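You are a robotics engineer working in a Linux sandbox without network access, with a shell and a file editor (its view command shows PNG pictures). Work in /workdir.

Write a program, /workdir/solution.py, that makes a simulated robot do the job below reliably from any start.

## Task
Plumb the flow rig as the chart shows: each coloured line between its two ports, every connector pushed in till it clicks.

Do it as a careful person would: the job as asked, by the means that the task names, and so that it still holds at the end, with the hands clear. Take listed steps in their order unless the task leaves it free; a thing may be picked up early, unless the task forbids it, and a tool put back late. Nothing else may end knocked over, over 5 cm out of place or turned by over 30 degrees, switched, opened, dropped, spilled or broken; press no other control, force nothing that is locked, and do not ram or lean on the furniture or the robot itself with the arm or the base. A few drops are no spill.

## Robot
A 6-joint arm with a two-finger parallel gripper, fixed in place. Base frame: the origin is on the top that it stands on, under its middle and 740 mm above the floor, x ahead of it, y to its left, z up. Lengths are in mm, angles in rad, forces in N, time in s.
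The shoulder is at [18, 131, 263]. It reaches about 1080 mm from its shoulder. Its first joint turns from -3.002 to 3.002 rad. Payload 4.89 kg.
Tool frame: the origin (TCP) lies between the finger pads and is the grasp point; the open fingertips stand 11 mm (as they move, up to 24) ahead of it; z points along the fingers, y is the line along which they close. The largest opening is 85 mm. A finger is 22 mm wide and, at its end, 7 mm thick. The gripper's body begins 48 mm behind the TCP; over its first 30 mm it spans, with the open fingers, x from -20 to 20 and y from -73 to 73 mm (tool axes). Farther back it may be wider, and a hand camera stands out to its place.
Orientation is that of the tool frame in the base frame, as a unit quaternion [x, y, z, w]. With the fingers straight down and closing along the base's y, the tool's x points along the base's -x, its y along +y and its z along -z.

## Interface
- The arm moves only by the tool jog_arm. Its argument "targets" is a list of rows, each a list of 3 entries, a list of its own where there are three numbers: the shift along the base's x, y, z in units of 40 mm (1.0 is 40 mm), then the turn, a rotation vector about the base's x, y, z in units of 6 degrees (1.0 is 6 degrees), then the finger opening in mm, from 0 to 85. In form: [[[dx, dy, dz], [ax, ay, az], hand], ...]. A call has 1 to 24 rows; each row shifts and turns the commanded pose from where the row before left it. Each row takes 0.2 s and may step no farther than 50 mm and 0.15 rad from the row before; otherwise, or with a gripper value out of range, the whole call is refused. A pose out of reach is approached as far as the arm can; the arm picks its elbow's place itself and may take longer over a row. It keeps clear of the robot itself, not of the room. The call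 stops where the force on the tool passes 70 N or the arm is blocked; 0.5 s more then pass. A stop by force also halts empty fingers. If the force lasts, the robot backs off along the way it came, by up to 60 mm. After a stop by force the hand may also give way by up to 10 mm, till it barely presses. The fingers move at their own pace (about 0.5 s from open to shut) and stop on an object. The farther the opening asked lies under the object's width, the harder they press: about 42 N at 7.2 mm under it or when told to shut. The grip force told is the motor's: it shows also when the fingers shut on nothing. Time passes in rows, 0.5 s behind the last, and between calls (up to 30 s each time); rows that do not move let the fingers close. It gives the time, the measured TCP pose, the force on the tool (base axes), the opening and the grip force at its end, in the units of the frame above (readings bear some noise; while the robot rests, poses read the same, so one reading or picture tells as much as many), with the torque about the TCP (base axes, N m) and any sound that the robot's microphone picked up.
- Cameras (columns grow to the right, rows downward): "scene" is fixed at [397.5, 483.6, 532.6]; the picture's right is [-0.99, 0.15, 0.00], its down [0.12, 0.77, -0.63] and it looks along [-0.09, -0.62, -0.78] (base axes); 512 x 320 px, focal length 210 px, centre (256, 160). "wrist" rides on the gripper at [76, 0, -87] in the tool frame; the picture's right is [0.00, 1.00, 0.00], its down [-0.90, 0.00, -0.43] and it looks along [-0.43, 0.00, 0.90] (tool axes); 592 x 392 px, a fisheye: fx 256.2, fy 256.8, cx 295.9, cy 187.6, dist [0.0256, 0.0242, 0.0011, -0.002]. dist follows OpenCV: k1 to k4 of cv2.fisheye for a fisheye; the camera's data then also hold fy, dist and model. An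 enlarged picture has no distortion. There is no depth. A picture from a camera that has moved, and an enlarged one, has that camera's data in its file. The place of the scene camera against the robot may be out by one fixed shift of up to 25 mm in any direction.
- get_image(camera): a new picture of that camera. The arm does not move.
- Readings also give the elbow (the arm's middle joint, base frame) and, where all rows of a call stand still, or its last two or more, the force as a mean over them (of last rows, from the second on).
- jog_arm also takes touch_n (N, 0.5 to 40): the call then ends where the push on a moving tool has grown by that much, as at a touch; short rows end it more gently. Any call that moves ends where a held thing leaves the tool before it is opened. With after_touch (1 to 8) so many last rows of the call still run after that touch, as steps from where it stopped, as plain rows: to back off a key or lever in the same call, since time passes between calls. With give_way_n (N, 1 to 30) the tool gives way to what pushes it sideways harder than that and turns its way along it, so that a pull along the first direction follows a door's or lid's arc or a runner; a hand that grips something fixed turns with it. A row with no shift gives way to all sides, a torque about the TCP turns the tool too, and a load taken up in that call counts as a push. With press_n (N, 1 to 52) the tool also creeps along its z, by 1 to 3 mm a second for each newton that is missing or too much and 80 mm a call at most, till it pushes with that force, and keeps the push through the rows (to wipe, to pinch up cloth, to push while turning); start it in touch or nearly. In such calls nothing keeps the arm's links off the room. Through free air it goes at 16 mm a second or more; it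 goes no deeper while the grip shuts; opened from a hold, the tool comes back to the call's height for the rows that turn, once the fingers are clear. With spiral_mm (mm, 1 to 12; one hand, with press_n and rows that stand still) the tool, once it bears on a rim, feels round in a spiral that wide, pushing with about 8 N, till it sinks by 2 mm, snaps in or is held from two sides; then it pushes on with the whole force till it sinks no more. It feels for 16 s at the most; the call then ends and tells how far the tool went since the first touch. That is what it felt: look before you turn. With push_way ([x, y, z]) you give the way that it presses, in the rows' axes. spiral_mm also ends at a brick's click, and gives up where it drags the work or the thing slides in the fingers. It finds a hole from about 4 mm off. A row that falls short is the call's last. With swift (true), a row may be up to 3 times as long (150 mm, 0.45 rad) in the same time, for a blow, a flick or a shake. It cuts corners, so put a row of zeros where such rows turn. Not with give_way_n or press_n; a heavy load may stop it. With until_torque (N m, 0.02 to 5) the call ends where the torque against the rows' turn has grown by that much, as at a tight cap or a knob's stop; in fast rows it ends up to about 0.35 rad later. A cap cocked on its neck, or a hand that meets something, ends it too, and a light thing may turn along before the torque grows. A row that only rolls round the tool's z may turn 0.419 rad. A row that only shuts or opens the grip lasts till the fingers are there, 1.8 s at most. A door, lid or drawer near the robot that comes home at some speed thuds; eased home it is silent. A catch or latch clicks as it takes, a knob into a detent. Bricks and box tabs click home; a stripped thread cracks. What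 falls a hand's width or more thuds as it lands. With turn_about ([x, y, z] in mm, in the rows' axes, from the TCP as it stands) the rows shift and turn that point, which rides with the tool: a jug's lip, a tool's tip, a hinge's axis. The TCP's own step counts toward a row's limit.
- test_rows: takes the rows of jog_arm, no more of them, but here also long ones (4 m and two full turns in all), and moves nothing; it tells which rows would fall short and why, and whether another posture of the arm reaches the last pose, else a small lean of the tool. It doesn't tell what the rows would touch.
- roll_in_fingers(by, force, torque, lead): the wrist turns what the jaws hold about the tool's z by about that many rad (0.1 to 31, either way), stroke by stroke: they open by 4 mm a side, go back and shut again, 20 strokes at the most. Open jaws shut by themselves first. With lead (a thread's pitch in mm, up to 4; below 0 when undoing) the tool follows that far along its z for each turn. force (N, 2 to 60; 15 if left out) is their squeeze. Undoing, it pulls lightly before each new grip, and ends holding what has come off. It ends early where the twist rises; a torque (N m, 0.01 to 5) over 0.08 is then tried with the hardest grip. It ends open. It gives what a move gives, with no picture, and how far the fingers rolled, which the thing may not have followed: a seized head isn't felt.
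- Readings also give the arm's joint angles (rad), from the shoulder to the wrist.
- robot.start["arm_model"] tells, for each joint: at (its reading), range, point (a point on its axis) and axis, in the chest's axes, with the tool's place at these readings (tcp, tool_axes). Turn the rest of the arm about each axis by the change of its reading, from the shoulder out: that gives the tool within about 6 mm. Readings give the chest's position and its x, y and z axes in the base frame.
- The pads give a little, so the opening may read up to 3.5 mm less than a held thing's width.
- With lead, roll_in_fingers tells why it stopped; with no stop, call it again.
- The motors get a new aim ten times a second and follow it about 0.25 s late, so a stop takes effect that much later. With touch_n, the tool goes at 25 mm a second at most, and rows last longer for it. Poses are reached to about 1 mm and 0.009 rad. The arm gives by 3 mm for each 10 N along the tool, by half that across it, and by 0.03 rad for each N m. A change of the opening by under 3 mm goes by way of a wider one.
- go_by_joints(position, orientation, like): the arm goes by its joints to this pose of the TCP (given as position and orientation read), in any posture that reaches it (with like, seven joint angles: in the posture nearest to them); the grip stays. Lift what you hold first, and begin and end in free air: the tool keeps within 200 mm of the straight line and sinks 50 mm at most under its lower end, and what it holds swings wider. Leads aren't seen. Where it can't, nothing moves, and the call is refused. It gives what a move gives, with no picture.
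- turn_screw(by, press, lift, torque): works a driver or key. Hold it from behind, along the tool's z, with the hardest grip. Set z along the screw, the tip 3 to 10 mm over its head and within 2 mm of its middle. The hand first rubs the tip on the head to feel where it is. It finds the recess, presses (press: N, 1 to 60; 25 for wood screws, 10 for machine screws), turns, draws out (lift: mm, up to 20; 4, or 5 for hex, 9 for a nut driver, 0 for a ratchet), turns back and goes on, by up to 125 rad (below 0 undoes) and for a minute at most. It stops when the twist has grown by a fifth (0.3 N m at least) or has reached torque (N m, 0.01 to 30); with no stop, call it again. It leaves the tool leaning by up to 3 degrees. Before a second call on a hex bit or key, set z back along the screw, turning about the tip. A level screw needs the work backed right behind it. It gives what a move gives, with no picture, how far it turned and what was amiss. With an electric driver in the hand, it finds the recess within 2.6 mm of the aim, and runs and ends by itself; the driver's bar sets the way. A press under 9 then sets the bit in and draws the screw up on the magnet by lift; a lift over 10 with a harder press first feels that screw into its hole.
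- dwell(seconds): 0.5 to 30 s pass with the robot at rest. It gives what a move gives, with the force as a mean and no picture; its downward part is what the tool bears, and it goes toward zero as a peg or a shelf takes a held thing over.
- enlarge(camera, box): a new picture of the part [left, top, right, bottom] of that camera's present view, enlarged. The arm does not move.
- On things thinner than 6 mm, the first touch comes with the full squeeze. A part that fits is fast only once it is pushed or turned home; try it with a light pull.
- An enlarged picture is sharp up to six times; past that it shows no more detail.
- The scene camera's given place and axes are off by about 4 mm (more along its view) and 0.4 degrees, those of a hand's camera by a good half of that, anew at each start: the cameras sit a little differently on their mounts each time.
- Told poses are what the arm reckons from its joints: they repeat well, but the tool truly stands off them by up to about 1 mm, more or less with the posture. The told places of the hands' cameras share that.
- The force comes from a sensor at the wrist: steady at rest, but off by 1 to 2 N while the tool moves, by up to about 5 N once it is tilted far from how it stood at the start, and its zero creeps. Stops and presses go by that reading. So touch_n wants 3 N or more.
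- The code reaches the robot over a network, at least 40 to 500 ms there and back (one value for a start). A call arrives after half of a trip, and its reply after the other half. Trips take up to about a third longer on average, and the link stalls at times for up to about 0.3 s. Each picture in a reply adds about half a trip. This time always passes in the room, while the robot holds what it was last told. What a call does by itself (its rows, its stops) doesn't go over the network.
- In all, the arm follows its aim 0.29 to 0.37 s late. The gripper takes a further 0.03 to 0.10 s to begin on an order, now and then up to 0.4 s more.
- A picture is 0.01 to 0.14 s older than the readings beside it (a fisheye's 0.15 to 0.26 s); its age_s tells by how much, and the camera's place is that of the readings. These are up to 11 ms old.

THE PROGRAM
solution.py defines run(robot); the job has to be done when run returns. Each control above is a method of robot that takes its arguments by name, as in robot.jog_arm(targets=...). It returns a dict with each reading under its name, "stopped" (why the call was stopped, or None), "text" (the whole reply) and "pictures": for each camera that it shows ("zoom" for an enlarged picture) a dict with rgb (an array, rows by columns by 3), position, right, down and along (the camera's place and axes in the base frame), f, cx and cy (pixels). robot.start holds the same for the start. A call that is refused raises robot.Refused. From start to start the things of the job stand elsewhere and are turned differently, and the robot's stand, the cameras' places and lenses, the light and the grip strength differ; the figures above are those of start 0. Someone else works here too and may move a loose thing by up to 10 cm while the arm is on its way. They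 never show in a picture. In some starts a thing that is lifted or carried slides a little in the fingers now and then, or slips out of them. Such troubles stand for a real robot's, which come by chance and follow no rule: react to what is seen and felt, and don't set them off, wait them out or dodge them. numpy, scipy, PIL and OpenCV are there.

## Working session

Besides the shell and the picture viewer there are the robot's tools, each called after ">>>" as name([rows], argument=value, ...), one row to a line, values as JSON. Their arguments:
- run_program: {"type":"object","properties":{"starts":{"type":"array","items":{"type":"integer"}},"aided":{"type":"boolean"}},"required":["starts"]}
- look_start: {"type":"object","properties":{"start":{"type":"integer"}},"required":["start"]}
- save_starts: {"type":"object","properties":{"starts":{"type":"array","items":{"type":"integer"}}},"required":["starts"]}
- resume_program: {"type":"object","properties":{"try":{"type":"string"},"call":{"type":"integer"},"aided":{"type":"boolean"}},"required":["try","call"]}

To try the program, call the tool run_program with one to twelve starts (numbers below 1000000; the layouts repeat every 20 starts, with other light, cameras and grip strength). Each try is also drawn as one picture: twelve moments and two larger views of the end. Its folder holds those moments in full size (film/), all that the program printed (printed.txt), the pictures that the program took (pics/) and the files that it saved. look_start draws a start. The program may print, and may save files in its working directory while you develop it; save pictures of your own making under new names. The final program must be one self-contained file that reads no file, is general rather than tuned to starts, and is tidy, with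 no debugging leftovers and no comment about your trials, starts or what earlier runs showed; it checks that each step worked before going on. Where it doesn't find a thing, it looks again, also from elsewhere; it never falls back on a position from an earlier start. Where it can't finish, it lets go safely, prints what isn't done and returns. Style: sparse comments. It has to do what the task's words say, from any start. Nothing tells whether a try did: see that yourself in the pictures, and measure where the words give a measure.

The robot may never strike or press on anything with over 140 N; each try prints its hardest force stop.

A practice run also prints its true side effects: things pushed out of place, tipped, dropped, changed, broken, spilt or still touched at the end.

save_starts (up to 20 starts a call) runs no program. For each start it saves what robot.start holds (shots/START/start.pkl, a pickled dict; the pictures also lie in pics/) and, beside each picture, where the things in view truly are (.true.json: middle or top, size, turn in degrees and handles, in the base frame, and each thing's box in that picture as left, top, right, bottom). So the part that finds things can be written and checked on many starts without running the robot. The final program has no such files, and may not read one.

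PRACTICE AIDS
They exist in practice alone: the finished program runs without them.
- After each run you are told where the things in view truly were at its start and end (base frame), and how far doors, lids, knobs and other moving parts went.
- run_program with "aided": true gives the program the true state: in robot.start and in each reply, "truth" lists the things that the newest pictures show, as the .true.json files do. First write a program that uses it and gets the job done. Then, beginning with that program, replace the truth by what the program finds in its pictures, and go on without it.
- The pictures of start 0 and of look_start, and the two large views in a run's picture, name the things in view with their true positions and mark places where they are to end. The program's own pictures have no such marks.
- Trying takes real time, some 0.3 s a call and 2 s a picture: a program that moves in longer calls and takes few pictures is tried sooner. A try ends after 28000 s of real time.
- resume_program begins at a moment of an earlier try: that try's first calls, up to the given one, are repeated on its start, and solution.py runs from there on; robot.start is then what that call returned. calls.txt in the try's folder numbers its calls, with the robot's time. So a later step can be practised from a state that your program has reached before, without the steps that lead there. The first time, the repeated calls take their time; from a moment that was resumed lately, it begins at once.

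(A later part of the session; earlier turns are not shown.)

View /workdir/dev/a.png

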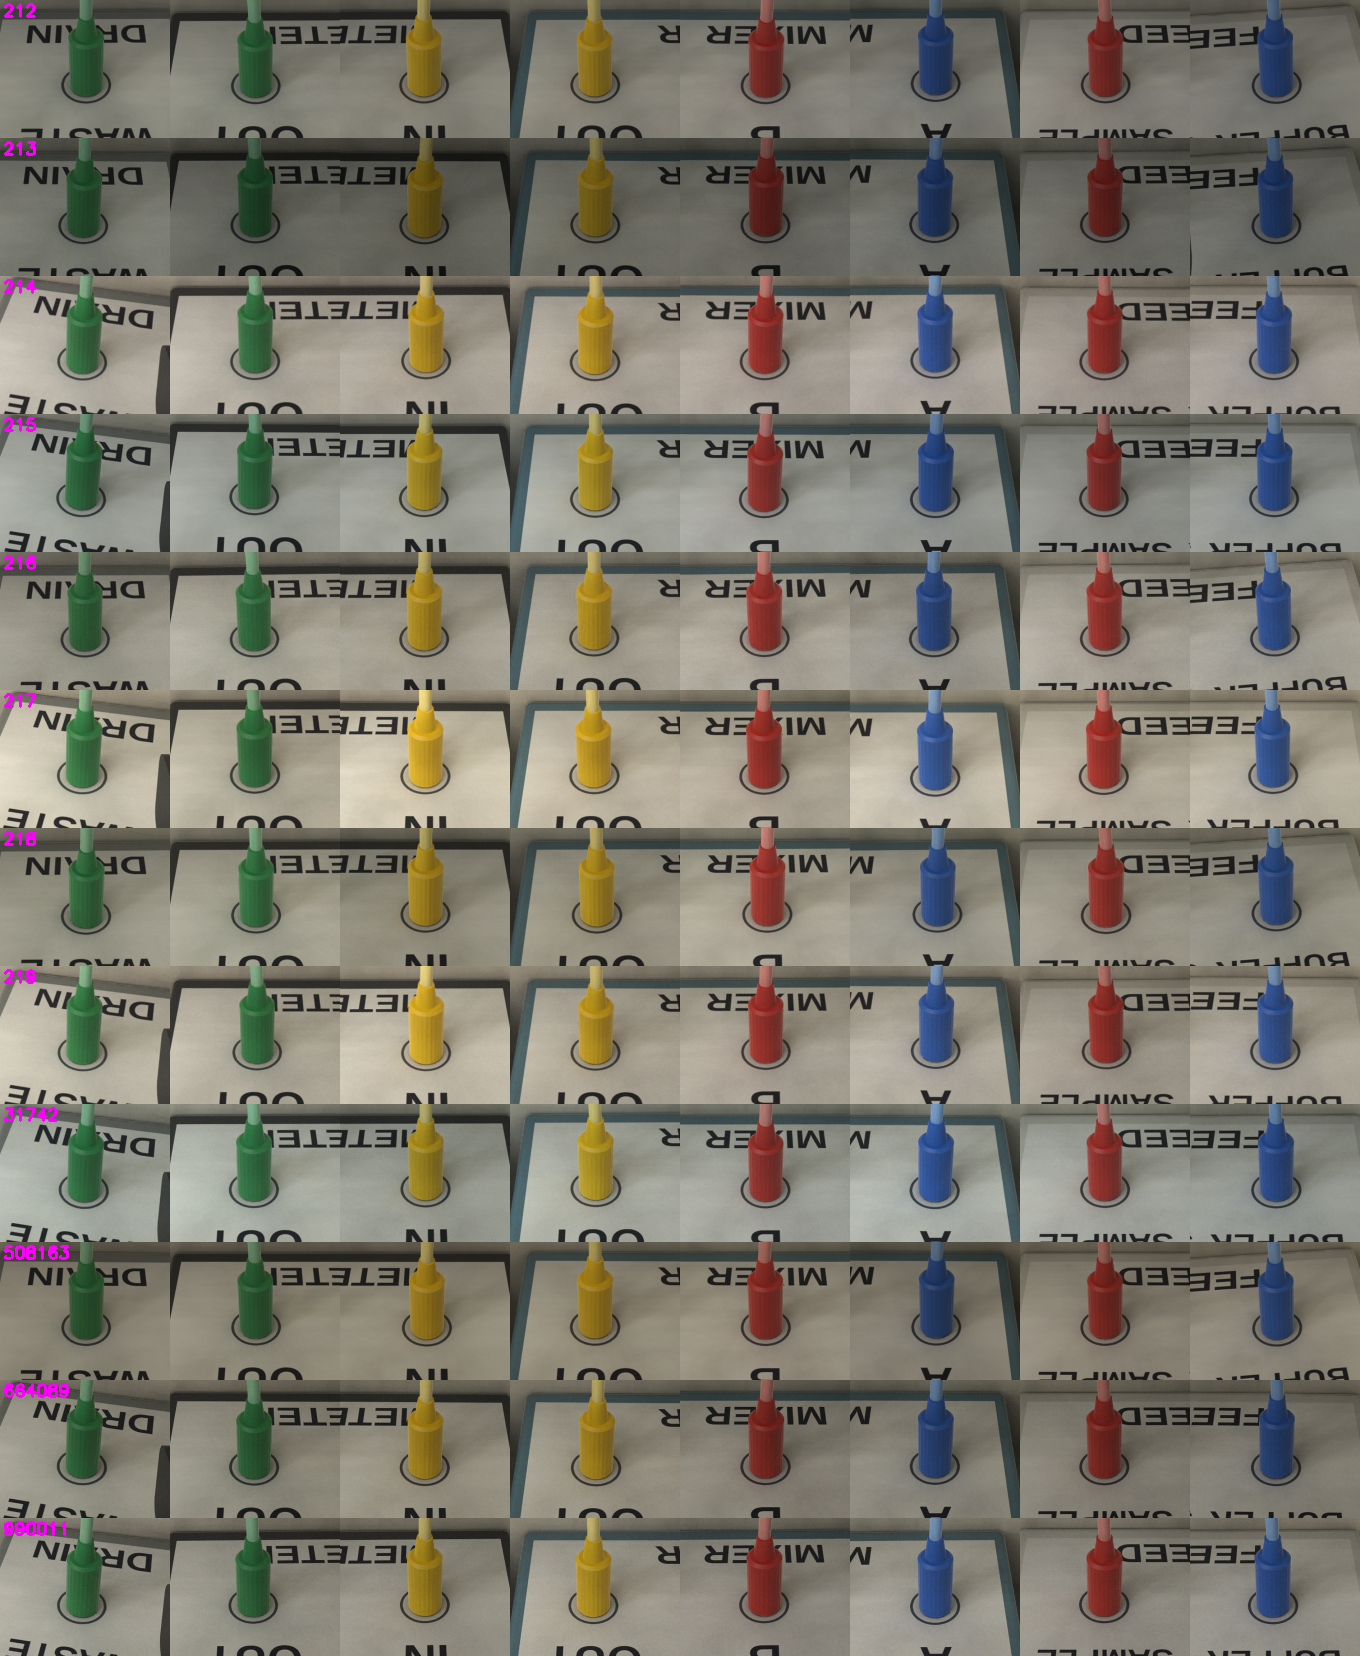

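View /workdir/runs/031_start215/film.png

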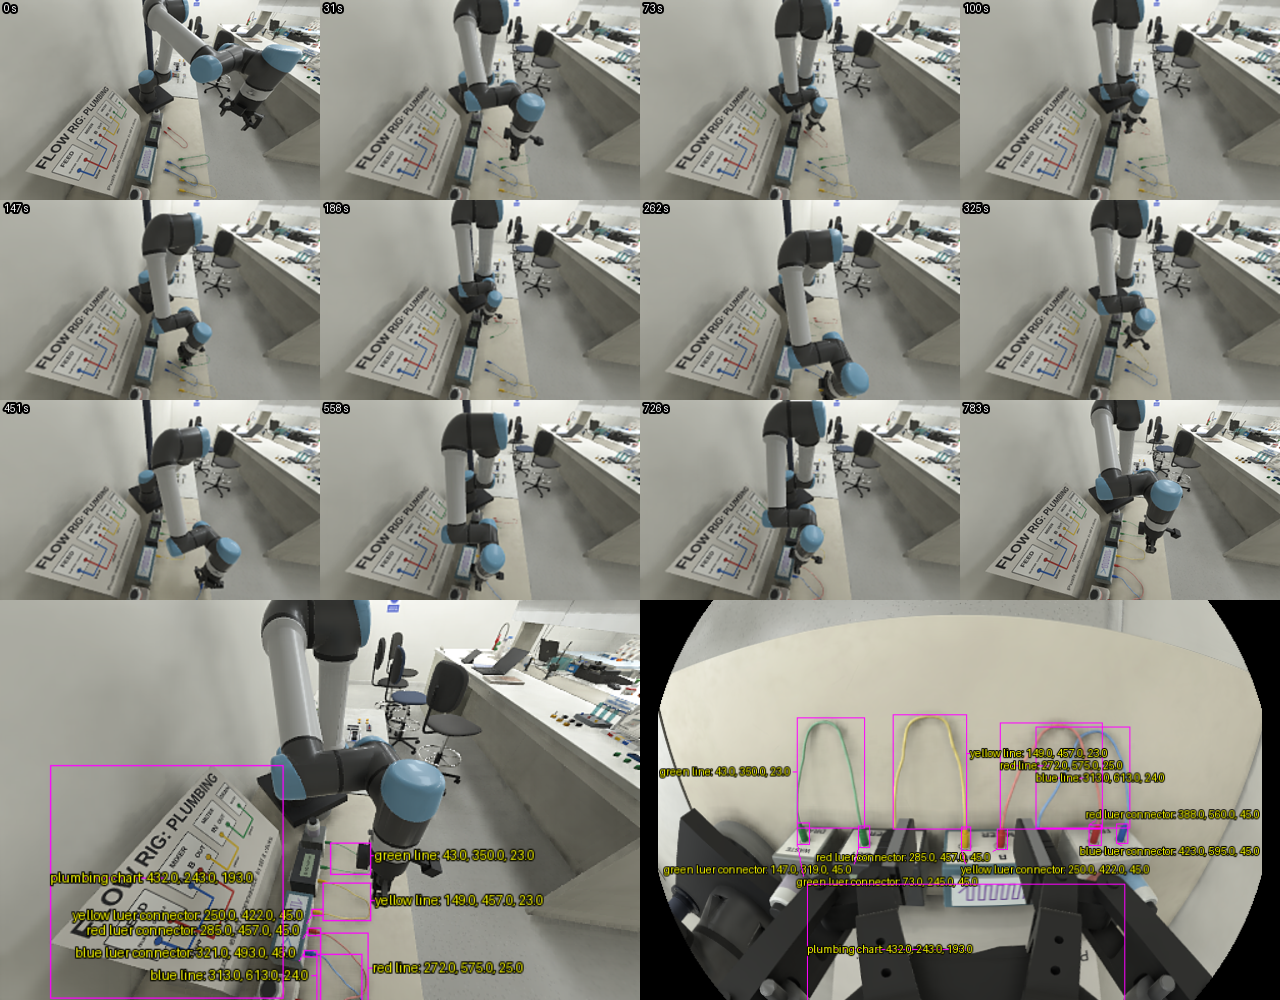

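View /workdir/runs/030_start208/film.png

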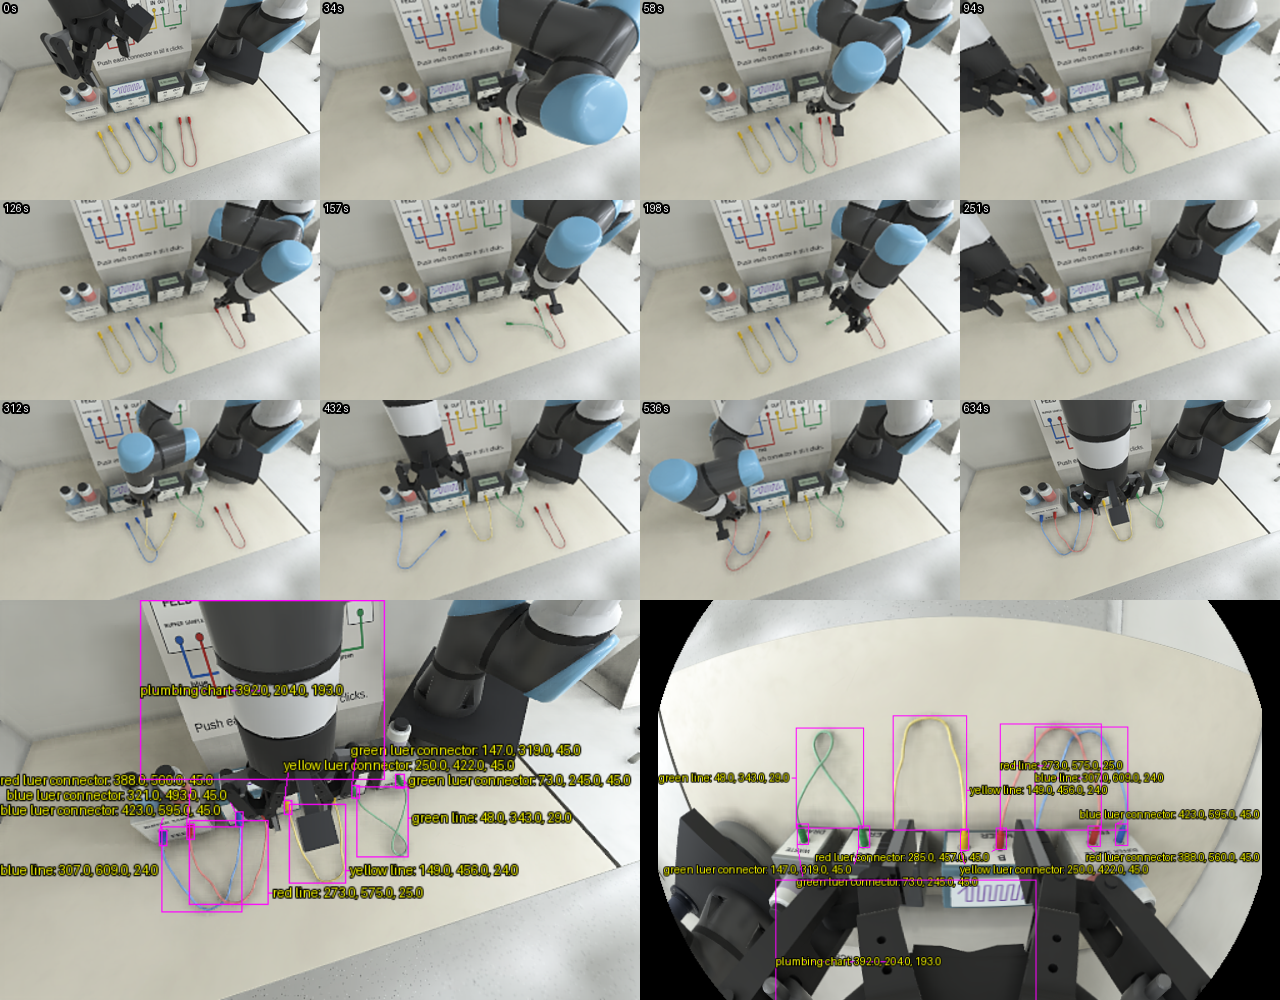

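```bash
cd /workdir && md5sum solution.py && python3 -m py_compile solution.py && grep -n "^import\|^from" solution.py && grep -n "#" solution.py | head -60 && grep -n "print(" solution.py && sed -n '/^def run/,$p' solution.py; cat runs/030_start2*/printed.txt runs/031_*/printed.txt | sed 's/row [0-9]*/row N/' | sort | uniq -c
```

```text
fe006cda09fc55c11299ff19079c4c45  solution.py
2:from itertools import islice, product
4:import cv2
5:import numpy as np
6:from scipy.ndimage import map_coordinates
7:from scipy.spatial.transform import Rotation
12:# The hand, in the tool frame.
16:STIFFNESS = 3.5  # N per mm that the arm gives
18:# A connector, measured along its axis from the front of its coloured body.
646:            # Only what lies on the bench keeps its place on the map from one view to the next.
706:        self.missed = []  # where a grip has failed
707:        self.turned = set()  # lines whose loose end has been turned round once
708:        self.pushes = [0] * len(ports)  # how often each plugged connector has been pushed again
737:# The lean of the fingers keeps the hand off the bottles; the body's front stands out past them.
744:LITTLE = 14.0  # mm2 that may seem to lie where the fingers come down
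745:FLUSH = 0.5  # mm that a connector may stand out of its port
747:# The hand with its fingers at OPENING, as boxes in the tool frame: x from, x to, half width, z from, z to.
1050:SLACK_SPAN = 270.0  # ends farther apart than this drag each other about
1072:        # A plugged connector stands above the bench, so each view puts it elsewhere on the map.
1326:            print("Looking again:", trouble)
1342:        print("All lines are plugged as the chart shows.")
1344:        print("The rig is not plumbed:", trouble)
def run(robot):
    arm = Arm(robot)
    try:
        find_lines(arm)
        calibrate_camera(arm)
        ports = find_ports(arm)
        plumb(arm, Rig(ports, read_chart(arm, ports)))
        travel(arm, np.array([ports[-1][0] / 2, 150, 250]), hand_axes(-EY), exact=False)
        print("All lines are plugged as the chart shows.")
    except (Trouble, robot.Refused) as trouble:
        print("The rig is not plumbed:", trouble)
     24 All lines are plugged as the chart shows.
     13 Looking again: stopped in row N: the held thing left the tool; the commanded pose is now the measured one
      2 Looking again: there is no room for the fingers
```

```bash
cd /workdir && sed -n 1225,1344p solution.py
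```

```text
            places = [(lane + side * step, y) for step in (0, 12, 24, -10) for y in (105, 85, 125, 145, 65)]
            if way > 20 and not passed and move_end(arm, rig, bench, connector, places):
                return True
    return False


def stays_put(arm, rig, bench, loose, tail, k, side):
    """Whether one end of a line can be left lying while the other goes to port k."""
    span = side * (tail.middle[0] - rig.ports[k][0])
    others = [c.middle for c in loose if c.colour != tail.colour] + [rig.ports[j] for j in rig.plugged]
    return (50 < span < SLACK_SPAN and not any(0 < side * (p[0] - rig.ports[k][0]) < span for p in others)
            and can_take(arm, rig, bench, tail))


def begin_line(arm, rig, bench, loose, colour):
    """Plugs a line's first end so that the other is left in the open, laying the line out anew if need be.

    A tube keeps its curl, so each end has one port of the two from which the line hangs without a twist.
    """
    ends = [c for c in loose if c.colour == colour]
    plans = []
    for head in (c for c in ends if can_take(arm, rig, bench, c)):
        for k, side in zip(rig.ports_of(colour), (1, -1)):
            suits = side * curl(bench.line_from(head))
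            tails = [c for c in ends if c is not head and side * (c.middle[0] - head.middle[0]) > 0]
            if suits > 0 and tails and stays_put(arm, rig, bench, loose, tails[0], k, side):
                plug(arm, rig, pick(arm, rig, head), k)
                return True
            for span in range(70, 150, 10):
                x = rig.ports[k][0] + side * span
                clear = bench.clearance(colour, np.array([(x, y) for y in (75, 100, 125)])).min()
                plans.append((0.1 * abs(span - 95) - min(clear, 45) - 18 * suits, head, k, x))
    for _, head, k, x in sorted(plans, key=lambda p: p[0]):
        path = laying_path(arm, x, rig.ports[k][0])
        if path:
            held = pick(arm, rig, head)
            lay_out(arm, path)
            plug(arm, rig, held, k)
            return True
    return False


def free_an_end(arm, rig, bench, colour, ends):
    """Brings an end that cannot be taken, or is hidden, into the open."""
    if ends:
        return (any(move_end(arm, rig, bench, c, places_near(rig, bench, colour, c.middle)) for c in ends)
                or any(tug(arm, rig, bench, colour, bench.line_from(c)) for c in ends))
    stubs = [bench.follow(colour, rig.ports[k] + 45 * EY, EY)[::-1] for k in rig.ports_of(colour) if k in rig.plugged]
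    line = stubs[0] if stubs else bench.stray_line(colour)
    if len(line) < 8:
        return False
    spots = free_spots(arm, rig, bench, colour, places_near(rig, bench, colour, line[0]))
    return carry_by_tube(arm, rig, bench, colour, line, spots) or tug(arm, rig, bench, colour, line)


def advance(arm, rig, bench, loose, colour):
    """Does the next thing that brings a line on, if there is one."""
    ends, ports = [c for c in loose if c.colour == colour], rig.open_ports(colour)
    if len(ports) == 2:
        if clear_zone(arm, rig, bench, loose, colour) or begin_line(arm, rig, bench, loose, colour):
            return True
    elif ends and can_take(arm, rig, bench, ends[0]):
        plug(arm, rig, pick(arm, rig, ends[0]), ports[0])
        return True
    freed = free_an_end(arm, rig, bench, colour, ends)
    rig.turned.add(colour)
    return freed


def work(arm, rig):
    """Looks over the bench and takes one step; False if there is none to take."""
    for wide in (False, True):
        bench = map_bench(arm, rig, wide)
        loose = loose_connectors(rig, bench)
        if any(advance(arm, rig, bench, loose, c) for c in lines_to_do(rig, loose)[:None if wide else 1]):
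            return True
    rig.missed.clear()
    return False


def back_off(arm):
    """Sets down what is held, in front of the rig, and lifts the hand clear."""
    if arm.grip == 0 and arm.gap > 1 and arm.at[2] > 40:
        arm.nudge(EY * max(0, 90 - arm.at[1]), rows=8)
        arm.nudge(EZ * (30 - arm.at[2]), rows=24, touch_n=6)
    arm.set_grip(OPENING + 3)
    arm.nudge(EZ * max(0, TRAVEL_HEIGHT - arm.at[2]), rows=6)


def plumb(arm, rig):
    idle = 0
    for _ in range(60):
        try:
            done = len(rig.plugged) == len(rig.ports)
            if done or "pop" in arm.heard:
                arm.heard = ""
                if all([check_plug(arm, rig, k) for k in sorted(rig.plugged)]) and done:
                    return
            else:
                idle = 0 if work(arm, rig) else idle + 1
        except (Trouble, arm.robot.Refused) as trouble:
            print("Looking again:", trouble)
            back_off(arm)
        if idle == 3:
            break
    left = ", ".join(f"{colour} in port {k + 1}" for k, colour in enumerate(rig.colours) if k not in rig.plugged)
    raise Trouble(f"still to plug: {left}" if left else "not every connector was seen to sit flush")


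def run(robot):
    arm = Arm(robot)
    try:
        find_lines(arm)
        calibrate_camera(arm)
        ports = find_ports(arm)
        plumb(arm, Rig(ports, read_chart(arm, ports)))
        travel(arm, np.array([ports[-1][0] / 2, 150, 250]), hand_axes(-EY), exact=False)
        print("All lines are plugged as the chart shows.")
    except (Trouble, robot.Refused) as trouble:
        print("The rig is not plumbed:", trouble)
```

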